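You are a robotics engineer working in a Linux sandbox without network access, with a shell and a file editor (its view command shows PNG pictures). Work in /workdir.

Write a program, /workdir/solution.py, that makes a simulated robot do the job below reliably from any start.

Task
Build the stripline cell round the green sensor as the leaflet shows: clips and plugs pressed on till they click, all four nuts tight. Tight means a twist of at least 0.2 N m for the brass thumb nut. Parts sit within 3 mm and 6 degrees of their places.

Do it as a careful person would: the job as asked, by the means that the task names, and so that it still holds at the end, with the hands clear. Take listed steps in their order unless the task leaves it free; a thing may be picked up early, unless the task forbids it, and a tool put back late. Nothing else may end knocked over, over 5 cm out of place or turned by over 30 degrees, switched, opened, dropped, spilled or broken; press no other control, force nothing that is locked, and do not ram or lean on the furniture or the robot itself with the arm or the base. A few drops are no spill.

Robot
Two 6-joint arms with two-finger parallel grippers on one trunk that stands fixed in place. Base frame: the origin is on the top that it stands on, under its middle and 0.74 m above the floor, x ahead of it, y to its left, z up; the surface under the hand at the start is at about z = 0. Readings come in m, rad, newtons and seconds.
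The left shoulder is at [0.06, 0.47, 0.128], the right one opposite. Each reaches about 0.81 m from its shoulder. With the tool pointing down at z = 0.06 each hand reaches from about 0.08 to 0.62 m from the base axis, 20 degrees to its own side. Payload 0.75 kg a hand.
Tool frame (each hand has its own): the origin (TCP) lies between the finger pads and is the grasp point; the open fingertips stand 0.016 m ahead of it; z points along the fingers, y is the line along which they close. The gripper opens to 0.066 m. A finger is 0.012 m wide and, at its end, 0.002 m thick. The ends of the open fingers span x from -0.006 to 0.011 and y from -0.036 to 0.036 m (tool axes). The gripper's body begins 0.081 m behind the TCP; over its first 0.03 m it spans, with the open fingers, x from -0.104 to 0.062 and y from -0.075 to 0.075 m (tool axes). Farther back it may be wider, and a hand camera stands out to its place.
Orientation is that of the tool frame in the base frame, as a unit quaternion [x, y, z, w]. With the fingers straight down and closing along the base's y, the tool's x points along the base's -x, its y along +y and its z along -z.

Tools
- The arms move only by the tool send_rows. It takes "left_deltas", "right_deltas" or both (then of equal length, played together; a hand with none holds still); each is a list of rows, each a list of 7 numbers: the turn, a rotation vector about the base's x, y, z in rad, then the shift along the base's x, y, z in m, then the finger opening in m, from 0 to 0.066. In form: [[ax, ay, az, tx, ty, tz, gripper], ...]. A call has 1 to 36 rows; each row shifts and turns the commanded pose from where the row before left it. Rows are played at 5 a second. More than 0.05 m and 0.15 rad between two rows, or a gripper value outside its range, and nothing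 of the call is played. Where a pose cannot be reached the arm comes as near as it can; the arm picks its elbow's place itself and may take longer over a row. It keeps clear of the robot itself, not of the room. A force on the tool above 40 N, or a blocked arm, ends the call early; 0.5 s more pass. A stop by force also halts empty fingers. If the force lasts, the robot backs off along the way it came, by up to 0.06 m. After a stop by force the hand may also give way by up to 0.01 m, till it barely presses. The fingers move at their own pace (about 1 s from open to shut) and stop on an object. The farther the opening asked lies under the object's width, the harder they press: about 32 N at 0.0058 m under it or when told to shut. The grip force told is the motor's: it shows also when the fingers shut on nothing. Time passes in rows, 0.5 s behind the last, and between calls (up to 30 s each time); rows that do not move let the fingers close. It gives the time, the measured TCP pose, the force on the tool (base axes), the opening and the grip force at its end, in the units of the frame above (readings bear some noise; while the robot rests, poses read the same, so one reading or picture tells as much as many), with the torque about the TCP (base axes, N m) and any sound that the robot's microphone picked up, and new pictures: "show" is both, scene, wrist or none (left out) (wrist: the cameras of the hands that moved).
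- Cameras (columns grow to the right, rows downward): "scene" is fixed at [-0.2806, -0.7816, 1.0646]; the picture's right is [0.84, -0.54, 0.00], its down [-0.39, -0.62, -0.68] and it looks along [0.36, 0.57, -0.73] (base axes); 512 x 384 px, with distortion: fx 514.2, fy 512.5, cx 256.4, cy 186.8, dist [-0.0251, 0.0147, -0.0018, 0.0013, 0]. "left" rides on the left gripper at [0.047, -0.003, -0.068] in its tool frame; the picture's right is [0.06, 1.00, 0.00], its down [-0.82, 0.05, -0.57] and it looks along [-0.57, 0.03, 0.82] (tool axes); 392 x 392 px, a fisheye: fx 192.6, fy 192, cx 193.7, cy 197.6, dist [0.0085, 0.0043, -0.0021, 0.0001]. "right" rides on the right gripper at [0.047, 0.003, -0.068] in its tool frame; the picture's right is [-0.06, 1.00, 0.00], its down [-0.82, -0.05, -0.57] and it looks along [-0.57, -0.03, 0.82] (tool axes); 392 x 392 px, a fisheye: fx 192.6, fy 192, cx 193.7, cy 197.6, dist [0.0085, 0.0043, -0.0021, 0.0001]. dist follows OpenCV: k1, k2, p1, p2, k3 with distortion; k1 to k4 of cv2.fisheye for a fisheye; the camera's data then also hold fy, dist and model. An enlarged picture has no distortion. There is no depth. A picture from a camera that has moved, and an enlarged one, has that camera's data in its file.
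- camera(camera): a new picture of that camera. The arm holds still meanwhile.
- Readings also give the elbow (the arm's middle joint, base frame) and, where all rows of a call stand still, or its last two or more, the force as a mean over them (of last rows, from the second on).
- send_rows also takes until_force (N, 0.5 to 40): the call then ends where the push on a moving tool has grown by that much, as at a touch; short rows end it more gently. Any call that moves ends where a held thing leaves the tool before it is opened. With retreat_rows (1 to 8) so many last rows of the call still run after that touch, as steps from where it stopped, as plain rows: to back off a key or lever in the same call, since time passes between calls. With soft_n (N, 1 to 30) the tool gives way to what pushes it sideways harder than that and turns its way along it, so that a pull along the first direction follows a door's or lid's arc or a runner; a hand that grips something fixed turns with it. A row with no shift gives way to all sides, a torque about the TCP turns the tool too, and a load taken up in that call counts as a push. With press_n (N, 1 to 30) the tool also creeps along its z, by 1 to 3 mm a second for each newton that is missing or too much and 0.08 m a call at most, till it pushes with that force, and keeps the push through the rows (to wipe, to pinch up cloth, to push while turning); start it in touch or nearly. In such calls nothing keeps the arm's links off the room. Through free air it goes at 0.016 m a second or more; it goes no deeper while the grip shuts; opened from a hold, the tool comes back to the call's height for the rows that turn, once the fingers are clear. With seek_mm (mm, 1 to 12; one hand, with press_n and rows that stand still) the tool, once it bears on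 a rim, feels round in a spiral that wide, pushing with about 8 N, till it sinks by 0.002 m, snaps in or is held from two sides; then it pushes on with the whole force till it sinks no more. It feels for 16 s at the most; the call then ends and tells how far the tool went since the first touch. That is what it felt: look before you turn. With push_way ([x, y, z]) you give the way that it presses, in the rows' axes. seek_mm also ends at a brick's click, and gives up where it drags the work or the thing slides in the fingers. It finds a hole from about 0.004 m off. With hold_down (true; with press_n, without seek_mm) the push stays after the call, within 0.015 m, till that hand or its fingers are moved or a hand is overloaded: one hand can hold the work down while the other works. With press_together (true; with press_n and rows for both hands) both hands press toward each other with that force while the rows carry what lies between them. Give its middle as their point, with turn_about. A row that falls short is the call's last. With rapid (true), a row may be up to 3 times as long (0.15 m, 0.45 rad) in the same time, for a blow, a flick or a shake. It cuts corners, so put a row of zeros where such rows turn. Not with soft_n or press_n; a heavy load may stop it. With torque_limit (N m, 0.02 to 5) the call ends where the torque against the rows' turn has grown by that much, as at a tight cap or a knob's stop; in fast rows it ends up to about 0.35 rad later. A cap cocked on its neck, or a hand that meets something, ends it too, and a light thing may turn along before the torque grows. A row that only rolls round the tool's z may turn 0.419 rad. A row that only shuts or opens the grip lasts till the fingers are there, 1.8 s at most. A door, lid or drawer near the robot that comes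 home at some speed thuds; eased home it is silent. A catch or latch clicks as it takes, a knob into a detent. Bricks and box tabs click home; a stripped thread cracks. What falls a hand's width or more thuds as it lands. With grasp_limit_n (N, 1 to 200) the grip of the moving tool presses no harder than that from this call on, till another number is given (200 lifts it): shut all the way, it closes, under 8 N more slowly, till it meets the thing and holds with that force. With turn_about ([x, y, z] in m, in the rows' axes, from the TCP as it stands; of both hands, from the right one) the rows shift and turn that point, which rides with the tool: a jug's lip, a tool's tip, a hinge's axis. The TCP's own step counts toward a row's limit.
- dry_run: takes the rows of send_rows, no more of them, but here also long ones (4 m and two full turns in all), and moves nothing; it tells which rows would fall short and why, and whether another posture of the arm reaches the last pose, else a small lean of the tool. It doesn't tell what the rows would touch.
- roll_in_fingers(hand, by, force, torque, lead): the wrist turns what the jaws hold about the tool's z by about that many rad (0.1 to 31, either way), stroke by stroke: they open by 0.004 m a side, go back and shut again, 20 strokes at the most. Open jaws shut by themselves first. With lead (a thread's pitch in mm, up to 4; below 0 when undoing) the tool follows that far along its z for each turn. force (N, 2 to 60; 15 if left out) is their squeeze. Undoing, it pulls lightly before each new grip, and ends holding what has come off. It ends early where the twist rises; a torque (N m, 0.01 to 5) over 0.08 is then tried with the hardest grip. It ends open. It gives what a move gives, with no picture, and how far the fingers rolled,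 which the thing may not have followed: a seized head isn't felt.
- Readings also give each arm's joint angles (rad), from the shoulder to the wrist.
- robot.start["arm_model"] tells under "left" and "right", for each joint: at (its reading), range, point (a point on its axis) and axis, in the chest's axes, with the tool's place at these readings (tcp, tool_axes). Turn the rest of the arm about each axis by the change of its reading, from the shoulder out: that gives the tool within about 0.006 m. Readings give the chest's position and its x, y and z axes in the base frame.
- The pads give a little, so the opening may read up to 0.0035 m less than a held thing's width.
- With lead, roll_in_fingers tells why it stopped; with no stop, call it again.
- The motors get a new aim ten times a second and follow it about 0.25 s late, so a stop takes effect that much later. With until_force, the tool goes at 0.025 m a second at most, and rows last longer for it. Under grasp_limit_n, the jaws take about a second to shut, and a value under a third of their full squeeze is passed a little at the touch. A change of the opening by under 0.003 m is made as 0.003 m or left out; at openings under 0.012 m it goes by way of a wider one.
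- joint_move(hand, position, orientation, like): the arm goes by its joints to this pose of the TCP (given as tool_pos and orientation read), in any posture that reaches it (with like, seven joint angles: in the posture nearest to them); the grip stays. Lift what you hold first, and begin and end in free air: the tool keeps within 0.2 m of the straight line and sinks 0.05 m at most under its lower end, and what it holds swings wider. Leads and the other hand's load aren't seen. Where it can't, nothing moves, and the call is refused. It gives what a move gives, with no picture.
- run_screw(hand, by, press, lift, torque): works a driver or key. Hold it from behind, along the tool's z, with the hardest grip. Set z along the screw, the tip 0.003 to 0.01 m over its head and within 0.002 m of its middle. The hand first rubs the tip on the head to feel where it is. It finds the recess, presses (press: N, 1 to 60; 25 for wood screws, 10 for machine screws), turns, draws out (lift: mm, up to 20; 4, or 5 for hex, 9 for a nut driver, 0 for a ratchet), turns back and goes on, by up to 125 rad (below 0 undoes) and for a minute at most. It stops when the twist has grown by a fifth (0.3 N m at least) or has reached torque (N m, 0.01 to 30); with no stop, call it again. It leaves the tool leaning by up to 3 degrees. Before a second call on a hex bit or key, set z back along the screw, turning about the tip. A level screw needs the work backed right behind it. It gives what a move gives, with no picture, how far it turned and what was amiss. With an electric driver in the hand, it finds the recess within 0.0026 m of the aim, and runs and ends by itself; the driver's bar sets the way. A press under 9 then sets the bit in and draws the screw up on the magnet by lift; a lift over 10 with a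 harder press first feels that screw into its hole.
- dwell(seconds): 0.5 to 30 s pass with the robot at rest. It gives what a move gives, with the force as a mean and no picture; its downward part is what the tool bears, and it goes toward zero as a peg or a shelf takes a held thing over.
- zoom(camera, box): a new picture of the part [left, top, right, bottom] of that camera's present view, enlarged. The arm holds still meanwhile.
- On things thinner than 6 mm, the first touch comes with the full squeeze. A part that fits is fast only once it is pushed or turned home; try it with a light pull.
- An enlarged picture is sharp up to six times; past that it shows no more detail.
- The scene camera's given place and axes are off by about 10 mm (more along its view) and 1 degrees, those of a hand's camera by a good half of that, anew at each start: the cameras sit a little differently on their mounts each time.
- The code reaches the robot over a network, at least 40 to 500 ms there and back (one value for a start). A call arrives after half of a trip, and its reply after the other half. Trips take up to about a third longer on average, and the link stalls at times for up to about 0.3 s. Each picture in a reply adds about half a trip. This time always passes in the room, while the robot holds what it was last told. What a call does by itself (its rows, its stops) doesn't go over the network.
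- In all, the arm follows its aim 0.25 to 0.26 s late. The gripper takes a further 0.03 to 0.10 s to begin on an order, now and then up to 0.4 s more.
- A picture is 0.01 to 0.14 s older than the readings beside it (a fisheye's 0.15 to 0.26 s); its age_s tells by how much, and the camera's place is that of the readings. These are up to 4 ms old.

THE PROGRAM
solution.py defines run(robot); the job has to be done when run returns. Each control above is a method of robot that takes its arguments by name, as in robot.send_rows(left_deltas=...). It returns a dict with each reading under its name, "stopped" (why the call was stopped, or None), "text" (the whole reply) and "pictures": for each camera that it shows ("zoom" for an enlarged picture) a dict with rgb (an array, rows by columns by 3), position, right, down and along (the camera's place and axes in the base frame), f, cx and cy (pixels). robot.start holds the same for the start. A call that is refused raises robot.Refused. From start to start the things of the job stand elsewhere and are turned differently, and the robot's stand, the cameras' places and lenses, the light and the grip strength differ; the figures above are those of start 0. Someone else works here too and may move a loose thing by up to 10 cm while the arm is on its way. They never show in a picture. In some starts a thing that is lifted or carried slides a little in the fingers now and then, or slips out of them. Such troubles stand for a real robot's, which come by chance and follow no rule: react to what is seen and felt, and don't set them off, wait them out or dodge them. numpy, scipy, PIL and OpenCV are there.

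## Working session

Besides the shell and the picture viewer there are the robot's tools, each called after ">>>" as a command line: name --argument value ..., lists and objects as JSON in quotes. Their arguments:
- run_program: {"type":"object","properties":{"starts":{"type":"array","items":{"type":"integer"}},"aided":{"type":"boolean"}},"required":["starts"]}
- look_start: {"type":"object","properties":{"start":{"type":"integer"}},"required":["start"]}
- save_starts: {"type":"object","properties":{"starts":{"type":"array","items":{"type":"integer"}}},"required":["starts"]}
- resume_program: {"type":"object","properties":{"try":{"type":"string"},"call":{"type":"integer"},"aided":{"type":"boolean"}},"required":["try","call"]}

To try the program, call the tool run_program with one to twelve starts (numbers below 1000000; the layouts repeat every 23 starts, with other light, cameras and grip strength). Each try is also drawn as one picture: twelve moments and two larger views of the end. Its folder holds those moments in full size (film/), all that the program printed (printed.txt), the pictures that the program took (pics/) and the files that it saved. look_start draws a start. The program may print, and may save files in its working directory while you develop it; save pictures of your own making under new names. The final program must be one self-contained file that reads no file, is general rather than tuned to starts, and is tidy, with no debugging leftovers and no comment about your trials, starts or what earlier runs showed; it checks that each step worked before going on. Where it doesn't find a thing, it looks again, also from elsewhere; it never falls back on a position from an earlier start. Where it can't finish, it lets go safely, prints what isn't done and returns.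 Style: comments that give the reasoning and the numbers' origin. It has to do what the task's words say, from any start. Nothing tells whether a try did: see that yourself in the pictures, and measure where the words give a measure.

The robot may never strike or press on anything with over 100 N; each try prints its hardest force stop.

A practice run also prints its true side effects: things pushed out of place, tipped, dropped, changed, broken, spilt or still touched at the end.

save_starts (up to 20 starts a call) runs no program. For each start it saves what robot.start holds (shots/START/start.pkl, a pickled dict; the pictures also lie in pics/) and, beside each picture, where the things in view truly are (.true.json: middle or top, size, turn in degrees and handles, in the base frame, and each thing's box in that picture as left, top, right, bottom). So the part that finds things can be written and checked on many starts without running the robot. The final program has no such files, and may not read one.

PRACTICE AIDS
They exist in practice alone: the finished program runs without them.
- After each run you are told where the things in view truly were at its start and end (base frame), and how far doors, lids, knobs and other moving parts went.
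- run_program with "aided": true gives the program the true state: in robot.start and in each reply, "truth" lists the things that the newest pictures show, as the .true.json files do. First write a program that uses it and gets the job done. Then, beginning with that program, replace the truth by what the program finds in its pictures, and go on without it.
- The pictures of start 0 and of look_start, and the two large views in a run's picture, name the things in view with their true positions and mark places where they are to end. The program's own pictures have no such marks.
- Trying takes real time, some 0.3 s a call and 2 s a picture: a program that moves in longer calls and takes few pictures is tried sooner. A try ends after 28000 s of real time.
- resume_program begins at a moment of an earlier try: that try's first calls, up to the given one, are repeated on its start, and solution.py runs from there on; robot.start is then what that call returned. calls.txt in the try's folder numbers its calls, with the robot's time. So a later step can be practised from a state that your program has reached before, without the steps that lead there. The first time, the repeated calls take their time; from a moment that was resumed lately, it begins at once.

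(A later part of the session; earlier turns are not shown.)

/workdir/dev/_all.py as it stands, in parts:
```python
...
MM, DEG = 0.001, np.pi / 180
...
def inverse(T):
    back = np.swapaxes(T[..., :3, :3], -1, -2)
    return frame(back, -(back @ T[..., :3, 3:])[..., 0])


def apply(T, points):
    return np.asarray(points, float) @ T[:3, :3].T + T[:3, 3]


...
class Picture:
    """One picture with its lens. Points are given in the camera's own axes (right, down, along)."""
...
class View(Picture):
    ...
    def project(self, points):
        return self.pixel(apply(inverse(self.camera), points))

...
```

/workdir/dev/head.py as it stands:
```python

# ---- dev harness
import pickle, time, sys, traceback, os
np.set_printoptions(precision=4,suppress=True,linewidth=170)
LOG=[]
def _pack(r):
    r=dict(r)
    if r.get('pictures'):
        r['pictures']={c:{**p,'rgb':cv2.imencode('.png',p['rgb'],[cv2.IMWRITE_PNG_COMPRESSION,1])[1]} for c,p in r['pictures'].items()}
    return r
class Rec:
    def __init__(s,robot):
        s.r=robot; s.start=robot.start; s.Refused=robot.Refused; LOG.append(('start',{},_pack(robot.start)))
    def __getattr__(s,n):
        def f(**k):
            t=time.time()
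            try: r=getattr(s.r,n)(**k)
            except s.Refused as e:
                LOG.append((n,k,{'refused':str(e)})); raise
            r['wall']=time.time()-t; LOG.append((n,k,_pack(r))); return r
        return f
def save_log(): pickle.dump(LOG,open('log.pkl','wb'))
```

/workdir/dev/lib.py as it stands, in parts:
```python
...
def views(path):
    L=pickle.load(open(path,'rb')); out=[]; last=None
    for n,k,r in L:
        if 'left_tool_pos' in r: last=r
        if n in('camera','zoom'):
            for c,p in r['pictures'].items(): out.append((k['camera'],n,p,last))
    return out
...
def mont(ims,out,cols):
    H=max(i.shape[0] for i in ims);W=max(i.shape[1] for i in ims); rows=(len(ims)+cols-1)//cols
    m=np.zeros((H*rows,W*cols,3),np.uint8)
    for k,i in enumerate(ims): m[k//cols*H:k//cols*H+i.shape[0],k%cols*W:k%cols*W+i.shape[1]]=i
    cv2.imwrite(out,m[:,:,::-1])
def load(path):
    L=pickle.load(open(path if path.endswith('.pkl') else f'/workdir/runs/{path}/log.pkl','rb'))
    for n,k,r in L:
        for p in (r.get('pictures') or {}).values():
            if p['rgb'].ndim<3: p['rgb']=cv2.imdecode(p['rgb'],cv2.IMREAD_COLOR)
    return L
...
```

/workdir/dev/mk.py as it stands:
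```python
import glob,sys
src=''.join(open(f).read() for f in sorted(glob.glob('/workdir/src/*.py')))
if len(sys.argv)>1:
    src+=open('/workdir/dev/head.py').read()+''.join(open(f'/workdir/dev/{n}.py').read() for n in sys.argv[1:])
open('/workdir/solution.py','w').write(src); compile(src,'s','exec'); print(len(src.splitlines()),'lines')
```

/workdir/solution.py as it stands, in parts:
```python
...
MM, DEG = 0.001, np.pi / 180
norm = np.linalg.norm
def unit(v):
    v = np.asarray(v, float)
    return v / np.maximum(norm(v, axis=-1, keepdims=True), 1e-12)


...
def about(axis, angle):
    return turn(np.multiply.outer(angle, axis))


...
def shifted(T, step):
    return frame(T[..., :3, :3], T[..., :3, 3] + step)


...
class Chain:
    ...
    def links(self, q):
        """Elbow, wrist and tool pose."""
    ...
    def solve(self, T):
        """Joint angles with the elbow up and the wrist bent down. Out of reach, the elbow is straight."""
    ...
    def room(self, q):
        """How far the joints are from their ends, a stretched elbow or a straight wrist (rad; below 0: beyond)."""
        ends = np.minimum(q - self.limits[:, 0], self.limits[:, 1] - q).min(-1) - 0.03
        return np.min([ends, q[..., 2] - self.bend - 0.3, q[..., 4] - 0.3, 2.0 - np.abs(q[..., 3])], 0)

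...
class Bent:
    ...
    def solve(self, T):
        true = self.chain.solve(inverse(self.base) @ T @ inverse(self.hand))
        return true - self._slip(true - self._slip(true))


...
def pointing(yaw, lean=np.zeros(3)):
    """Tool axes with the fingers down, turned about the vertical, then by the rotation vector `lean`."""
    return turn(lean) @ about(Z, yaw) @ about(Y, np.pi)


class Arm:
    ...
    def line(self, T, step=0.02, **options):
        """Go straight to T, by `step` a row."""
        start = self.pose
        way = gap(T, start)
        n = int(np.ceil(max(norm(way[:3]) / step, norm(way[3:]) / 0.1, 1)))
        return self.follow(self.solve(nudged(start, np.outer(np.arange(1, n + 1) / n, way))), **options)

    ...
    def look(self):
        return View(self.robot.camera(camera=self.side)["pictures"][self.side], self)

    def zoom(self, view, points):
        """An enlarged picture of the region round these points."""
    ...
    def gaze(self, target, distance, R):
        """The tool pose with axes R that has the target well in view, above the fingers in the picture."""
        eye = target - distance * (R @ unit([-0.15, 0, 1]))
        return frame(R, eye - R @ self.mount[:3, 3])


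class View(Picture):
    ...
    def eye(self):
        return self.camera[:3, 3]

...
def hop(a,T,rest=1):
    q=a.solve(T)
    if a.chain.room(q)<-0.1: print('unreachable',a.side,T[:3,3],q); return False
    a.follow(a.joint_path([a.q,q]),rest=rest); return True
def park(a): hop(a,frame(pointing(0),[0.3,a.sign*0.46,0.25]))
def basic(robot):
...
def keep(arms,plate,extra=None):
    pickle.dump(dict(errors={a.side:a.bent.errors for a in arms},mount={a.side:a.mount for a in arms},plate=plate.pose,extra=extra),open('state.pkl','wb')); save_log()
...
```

```bash
cd /workdir/dev; cat >> lib.py <<'EOF'
class Shot(View):
    def __init__(s,data,camera,tool=None,width=None):
        Picture.__init__(s,data); s.camera=camera; s.tool=tool; s.width=width; s.hidden=np.zeros(s.rgb.shape[:2],bool)
def state(run): return pickle.load(open(f'/workdir/runs/{run}/state.pkl','rb'))
def picof(L,i): return list(L[i][2]['pictures'].values())[0]
def big(rgb,s,gamma=1): return cv2.resize((255*(rgb/255.)**gamma).astype(np.uint8),None,fx=s,fy=s,interpolation=cv2.INTER_CUBIC)
def dots(im,uv,s,c=(255,255,0),r=1):
    for u in uv:
        if np.all(np.abs(u)<5000): cv2.circle(im,tuple(np.round(((u+0.5)*s-0.5)*16).astype(int)),int(16*r),c,-1,cv2.LINE_AA,4)
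    return im
def seg(im,uv,s,c=(255,255,0)):
    cv2.polylines(im,[np.round(((np.clip(uv,-3000,3000)+0.5)*s-0.5)*16).astype(np.int32)],False,c,1,cv2.LINE_AA,4)
def label(im,t): cv2.putText(im,str(t),(3,14),0,0.5,(255,255,0),1); return im
EOF
cat > t3.py <<'EOF'
from lib import *
L=load('008_start5'); S=state('008_start5'); ims=[]
for tag,i,cam,tool,w in S['extra']:
    if not tag.startswith('hand') or L[i][0]!='zoom': continue
    v=Shot(picof(L,i),cam); s=1.6; im=big(v.rgb,s,0.55)
    # grid in the tool plane that faces the camera
    e=apply(inverse(tool),v.eye); ax=np.argmax(np.abs(e)); o=[k for k in range(3) if k!=ax]
    for a in np.arange(-200,101,20):
        for k in(0,1):
            P=np.zeros((2,3)); P[:,o[k]]=a; P[:,o[1-k]]=[-200,100]
            seg(im,v.project(apply(tool,P*MM)),s,(255,0,0) if a==0 else (0,200,255) if a%100==0 else (90,120,60))
    ims.append(label(im,f'{tag} {e.round(2)}'))
mont([ims[k] for k in(0,1,2,4,5,6)],'../tmp/a.png',3)
ims=[label(big(picof(L,i)['rgb'],1.1),tag) for tag,i,*_ in S['extra'] if tag=='mast' or (not tag.startswith('hand') and L[i][0]=='zoom')]
mont(ims,'../tmp/b.png',4)
EOF
python t3.py
```

```text
(no output)
```

View /workdir/tmp/a.png

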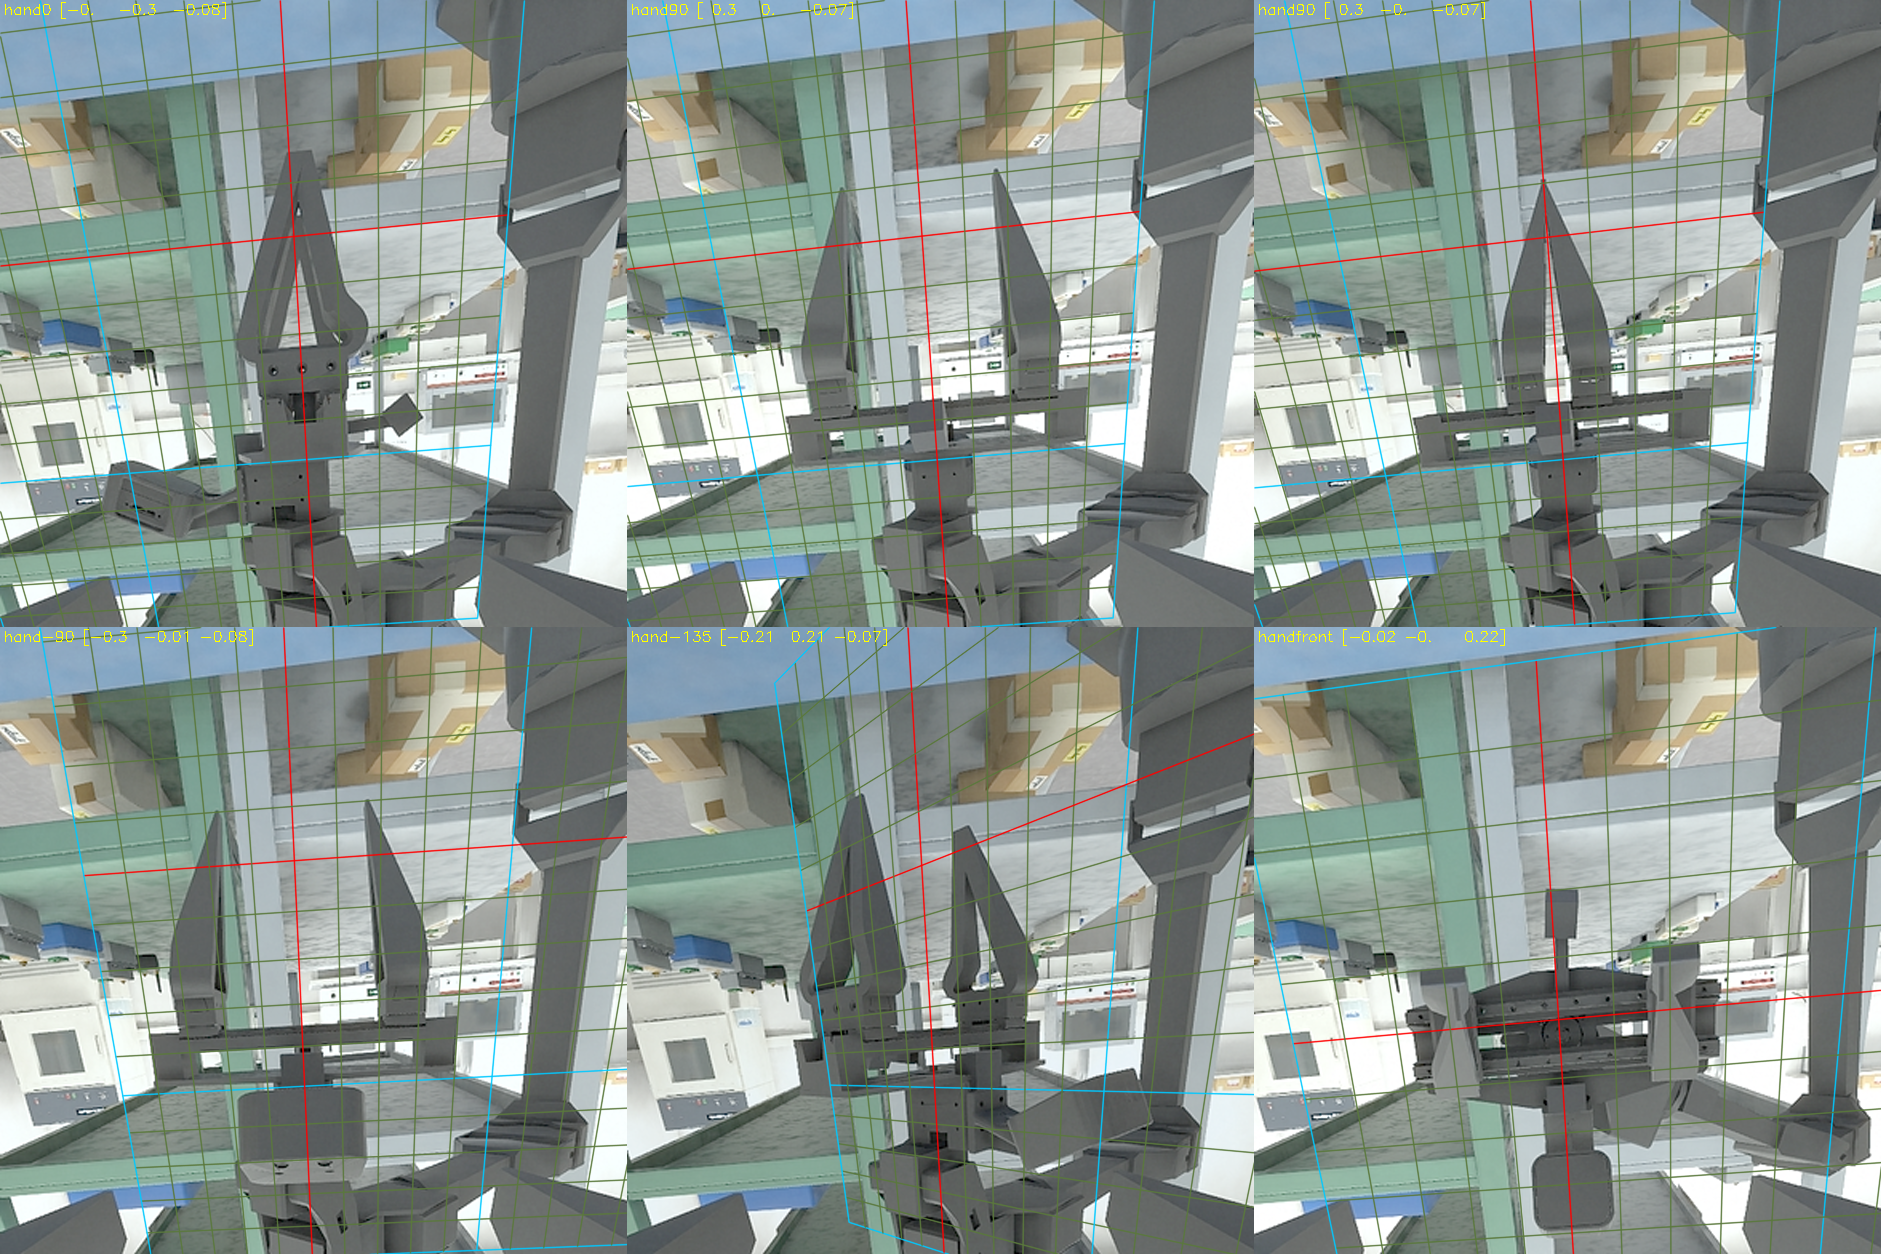

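View /workdir/tmp/b.png

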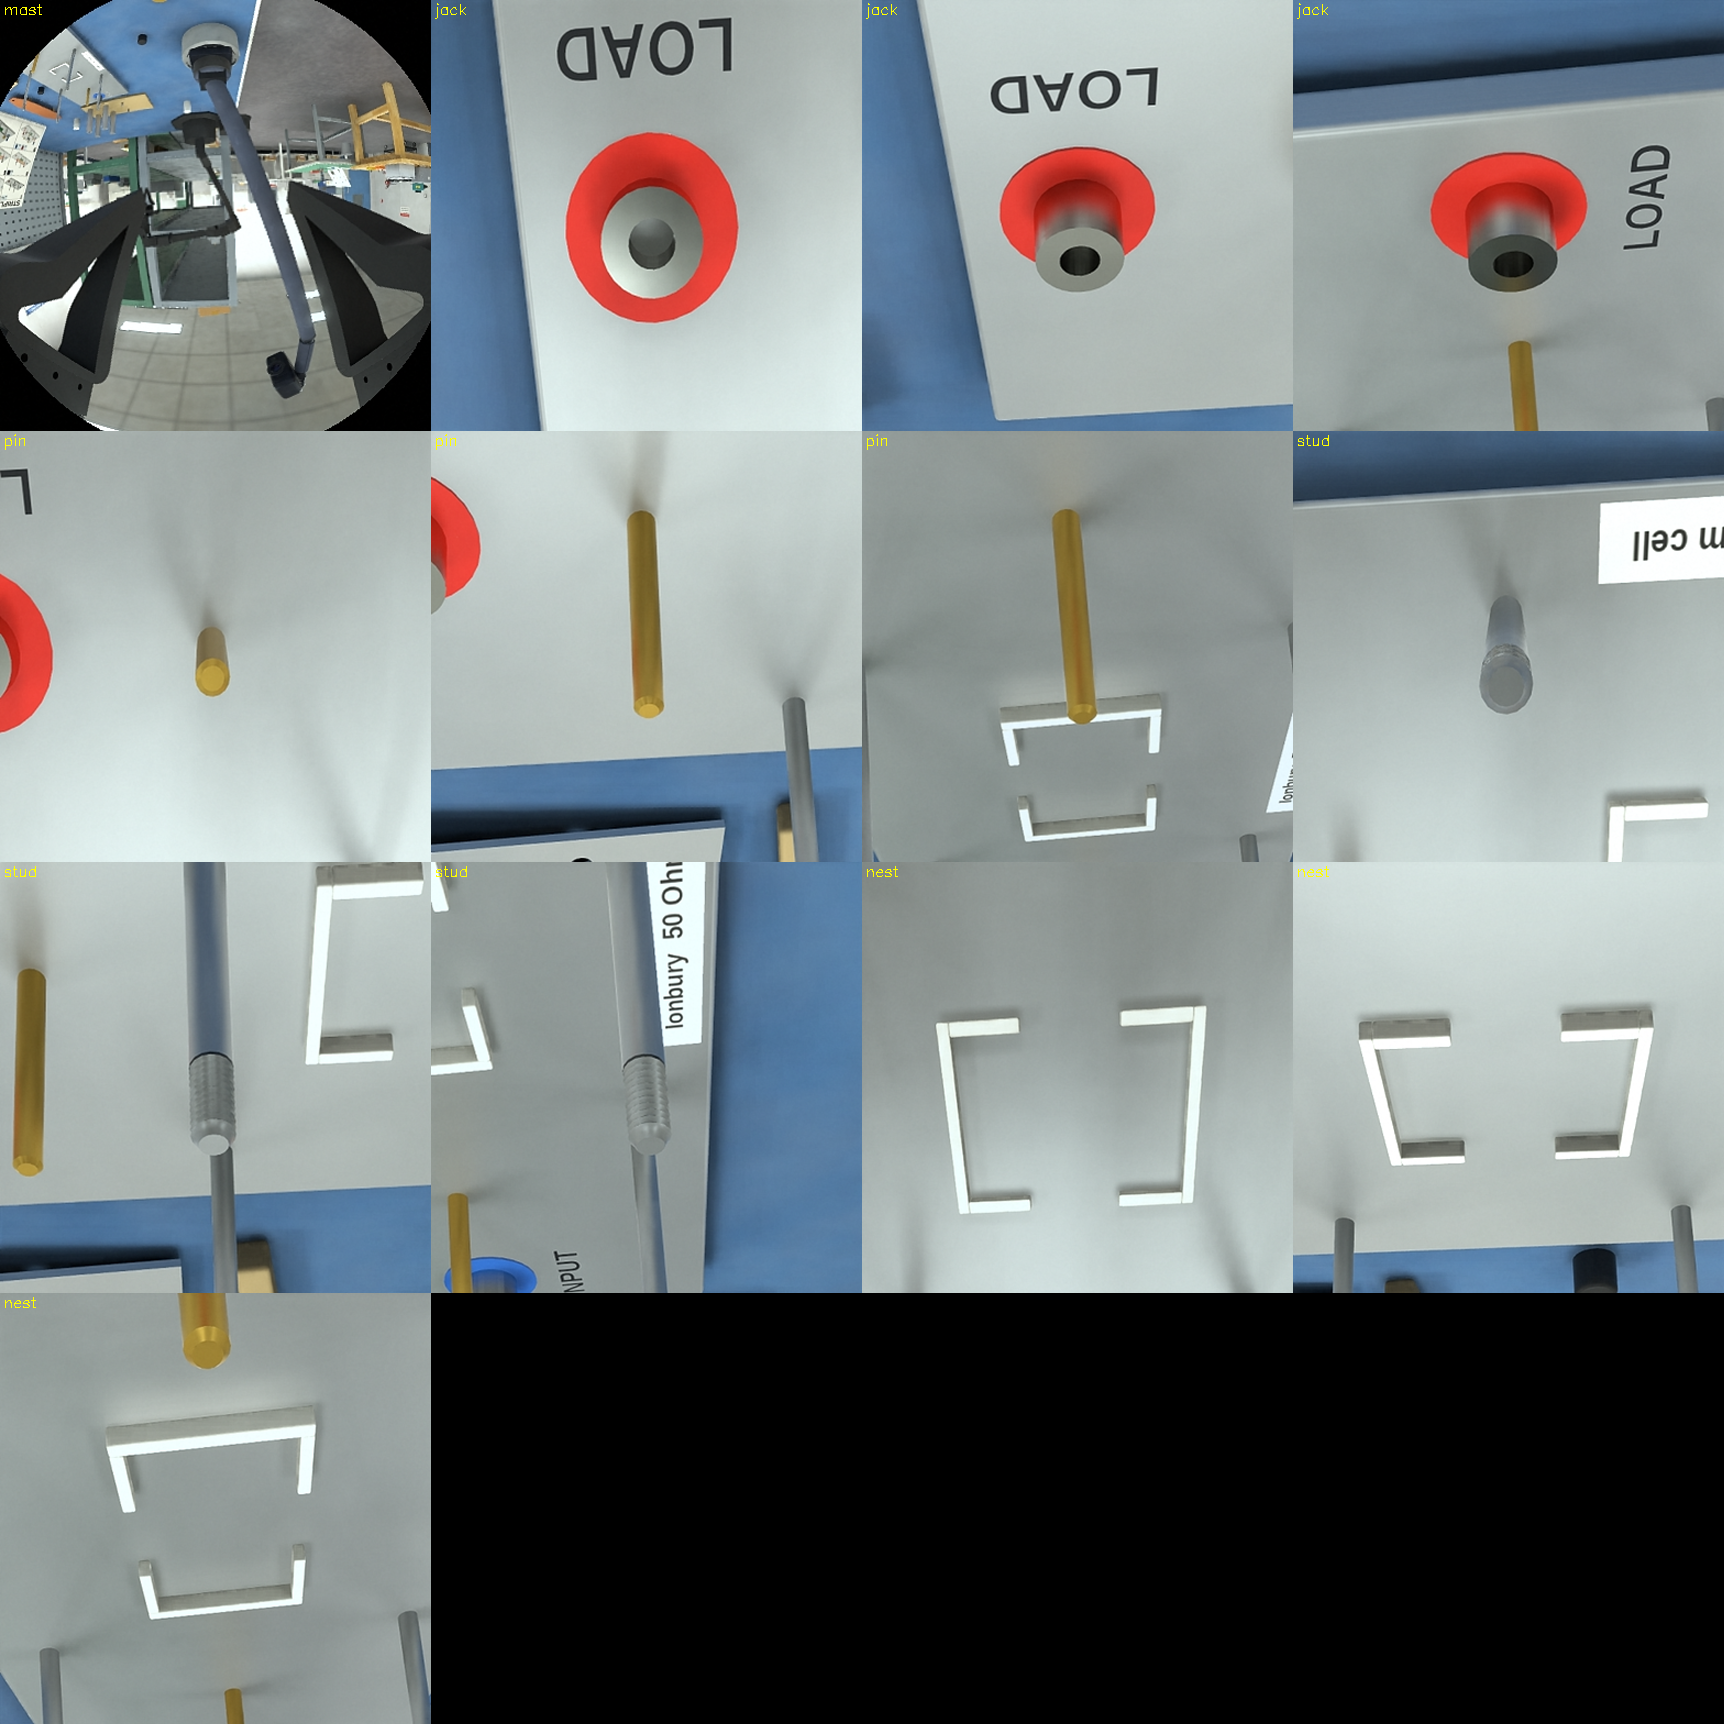

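```bash
cd /workdir
cat > dev/x2.py <<'EOF'
import json
def run(robot):
    R,arms,plate,cal=basic(robot); L,Rt=arms; shots=[]
    def snap(a,tag,pts,r):
        v=a.look(); shots.append((tag,len(LOG)-1,v.camera,pts,r))
        z=a.zoom(v,np.array(pts)+r*np.r_[np.eye(3),-np.eye(3)]); shots.append((tag,len(LOG)-1,z.camera,pts,r))
    things=[('nutlying',[0.247,-0.336,0.012],0.02),('nut',[0.146,-0.16,0.009],0.02),('blue',[0.099,-0.3,0.009],0.03),('sensor',[0.376,-0.427,0.009],0.04),('roof',[0.468,-0.189,0.02],0.12),('handle',[0.468,-0.189,0.025],0.035),('red',[0.22,-0.42,0.01],0.05),
            ('clip',[0.39,0.01,0.008],0.016),('ins',[0.079,0.278,0.017],0.024),('pillar',[0.303,0.192,0.044],0.045),('rack',[0.27,0.22,0.01],0.1),('strip',[0.466,0.073,0.013],0.11),('stripend',[0.466,0.15,0.013],0.03)]
    try:
        last=None
        for tag,p,r in things:
            p=np.array(p); a=L if p[1]>0 else Rt; s=a.sign
            if last and last is not a: park(last)
            last=a; out=unit((p-a.chain.shoulder)*[1,1,0]); az=np.arctan2(out[1],out[0])
            for da,lean in((0,5),(0,45),(70,40),(-70,40),(180,35)):
                d=0.25 if r>0.06 else 0.19 if lean<10 else 0.22
                yaw=az+da*DEG; T=a.gaze(p,d,pointing(yaw,-lean*DEG*about(Z,yaw)@Y))
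                q=a.solve(T); w=a.chain.links(q)[1]
                if a.chain.room(q)<0 or norm(T[:2,3])<0.17 or norm(w[:2])<0.17 or w[0]>0.5 or (T[2,3]<0.14 and abs(T[0,3]-0.285)<0.17 and -0.2<T[1,3]<0.33): continue
                up=shifted(T,Z*max(0,0.17-T[2,3]))
                if a.chain.room(a.solve(up))<-0.1: continue
                hop(a,up); a.line(T,rest=2); snap(a,tag,p,r); a.line(up)
        park(last)
    finally: keep(arms,plate,shots)
EOF
python dev/mk.py x0 x2; cat dev/dims.py | head -40
```

```text
852 lines
from platefit import *
import _all
V=[v for v in views('../runs/005_start1/log.pkl') if v[1]=='camera']
pics=[Picture(v[2]) for v in V]
pose=flat(0.305,-0.03,0,-0.01)
rng=np.random.default_rng(0)
def multi(pic,h,B,n):
    best=None
    for k in range(n):
        g=np.r_[[0.027,0,0.01,0,0.1,0]] if h=='left' else np.r_[0.01,-0.005,-0.01,-0.08,-0.07,0]
        g=g+rng.normal(size=6)*np.r_[[0.006]*3,[0.03]*3]*(k>0)
        cam,tr,trust,info=fitcam(pic,nudged(pic.told,g),B)
        if best is None or trust.mean()>best[0]: best=(trust.mean(),cam)
    return best
def refine(D,cams,use,keys,sp):
    B=Body('plate',plate(D),pose); n=len(keys); 
    H=np.eye(n)/0.003**2; b=np.zeros(n); Js=[];trs=[]
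    for i in use:
        pic,cam=pics[i],cams[i]
        tr=Trace(pic,cam,[B],[],5,valid=fingermask(pic)); eye=cam[:3,3]
        # move each sample with its solid's parameters: nearest-sample differencing with frozen counts
        cache=[]; orig=_all.spaced
        def rec(l,s,least=2): r=orig(l,s,least); cache.append(r); return r
        step=4*max(np.linalg.norm(B.at-eye),0.06)/pic.f[0]
        _all.spaced=rec; p0=B.edges(eye,step)[0]
        from scipy.spatial import cKDTree
        idx=cKDTree(p0).query(tr.p)[1]; Jd=np.zeros((tr.count,n))
        for j,k in enumerate(keys):
            it=iter(cache); _all.spaced=lambda l,s,least=2: next(it)
            D2=dict(D); D2[k]+=1e-7
            try:
                p1=Body('p',plate(D2),pose).edges(eye,step)[0]
                Jd[:,j]=np.einsum('ij,ij->i',(p1-p0)[idx]/1e-7,tr.slope)
            except Exception as e: pass
        _all.spaced=orig
        J=np.zeros((tr.count,n+6*len(use))); J[:,:n]=Jd; k=n+6*len(trs); J[:,k:k+6]=-tr.jacobian(eye)
        Js.append(J); trs.append(tr)
    prior=np.diag(1/np.r_[[0.003]*n,[0.01,0.01,0.01,0.05,0.05,0.05]*len(use)]**2)
    st,info,trusts=solve_edges(trs,Js,prior,np.zeros(len(prior)),sp)
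    for j,k in enumerate(keys): D[k]+=st[j]
```

>>> run_program --starts '[5]'

```text
start 5: the program ran to its end; ended at 310 s after 190 calls; force stops 0; side effects: none; picture: runs/009_start5/film.png
truly, at the start (base frame, m): pillar middle [0.358, 0.241, 0.044], turned 177.0 degrees; pillar middle [0.355, 0.189, 0.044], turned 177.0 degrees; pillar middle [0.306, 0.244, 0.044], turned 177.0 degrees; pillar middle [0.303, 0.192, 0.044], turned 177.0 degrees; white insulator middle [0.446, 0.241, 0.017], turned 63.0 degrees; white insulator middle [0.079, 0.278, 0.017], turned -163.0 degrees; green sensor middle [0.376, -0.427, 0.009], turned 115.0 degrees; copper strip middle [0.466, 0.073, 0.013], turned -90.0 degrees; cell roof middle [0.468, -0.189, 0.025], turned 87.0 degrees; brass thumb nut middle [0.146, -0.16, 0.009], turned 0.0 degrees; brass thumb nut middle [0.179, -0.26, 0.012], turned 84.0 degrees; brass thumb nut middle [0.06, -0.135, 0.009], turned -54.0 degrees; brass thumb nut middle [0.247, -0.336, 0.012], turned 0.0 degrees; contact clip middle [0.39, 0.01, 0.008], turned 85.0 degrees; contact clip middle [0.114, -0.037, 0.008], turned -138.0 degrees; blue attenuator middle [0.099, -0.3, 0.009], turned -96.0 degrees
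truly, at the end (base frame, m): pillar middle [0.358, 0.241, 0.044], turned 177.0 degrees; pillar middle [0.355, 0.189, 0.044], turned 177.0 degrees; pillar middle [0.306, 0.244, 0.044], turned 177.0 degrees; pillar middle [0.303, 0.192, 0.044], turned 177.0 degrees; white insulator middle [0.446, 0.241, 0.017], turned 63.0 degrees; white insulator middle [0.079, 0.278, 0.017], turned -163.0 degrees; green sensor middle [0.376, -0.427, 0.009], turned 115.0 degrees; copper strip middle [0.466, 0.073, 0.013], turned -90.0 degrees; cell roof middle [0.468, -0.189, 0.025], turned 87.0 degrees; brass thumb nut middle [0.146, -0.16, 0.009], turned 0.0 degrees; brass thumb nut middle [0.179, -0.26, 0.012], turned 84.0 degrees; brass thumb nut middle [0.06, -0.135, 0.009], turned -54.0 degrees; brass thumb nut middle [0.247, -0.336, 0.012], turned 0.0 degrees; contact clip middle [0.39, 0.01, 0.008], turned 85.0 degrees; contact clip middle [0.114, -0.037, 0.008], turned -138.0 degrees; blue attenuator middle [0.099, -0.3, 0.009], turned -96.0 degrees
left 0.8 [-17.7  18.9  -5.6] [-0.73 -1.57 -3.18] [ 0.295 -0.019]
left 0.77 [-3.   1.  -0.6] [-0.43 -1.15  0.48] [ 0.292  -0.0194]
left 0.81 [ 0.5 -0.2  0.7] [ 0.15  0.04 -0.15] [ 0.2909 -0.0197]
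left 0.79 [-0.9 -1.1 -0.6] [ 0.22 -0.38  0.25] [ 0.2906 -0.0199]
left 0.8 [ 0.4 -0.9  0.3] [ 0.02  0.13 -0.06] [ 0.2903 -0.0187]
right 0.8 [ 8.3 -0.3 -0.1] [-0.31  0.81 -1.2 ] [ 0.2871 -0.0205]
right 0.78 [-0.8 -0.  -0.6] [0.27 0.18 0.19] [ 0.2865 -0.0211]
right 0.8 [0.1 0.7 0.5] [-0.12 -0.16  0.15] [ 0.2856 -0.0213]
right 0.77 [-1.1 -0.2 -1.1] [ 0.1  -0.13 -0.2 ] [ 0.2852 -0.0211]
right 0.8 [0.9 0.3 0.2] [0.11 0.34 0.18] [ 0.2854 -0.0217]
```

```bash
cd /workdir/dev; cat > t3.py <<'EOF'
from lib import *
L=load('009_start5'); S=state('009_start5')
ims=[label(big(picof(L,i)['rgb'],0.66,0.7),f'{tag} {i}') for tag,i,*_ in S['extra'] if L[i][0]=='zoom']
mont(ims,'../tmp/b.png',7)
EOF
python t3.py
```

```text
(no output)
```

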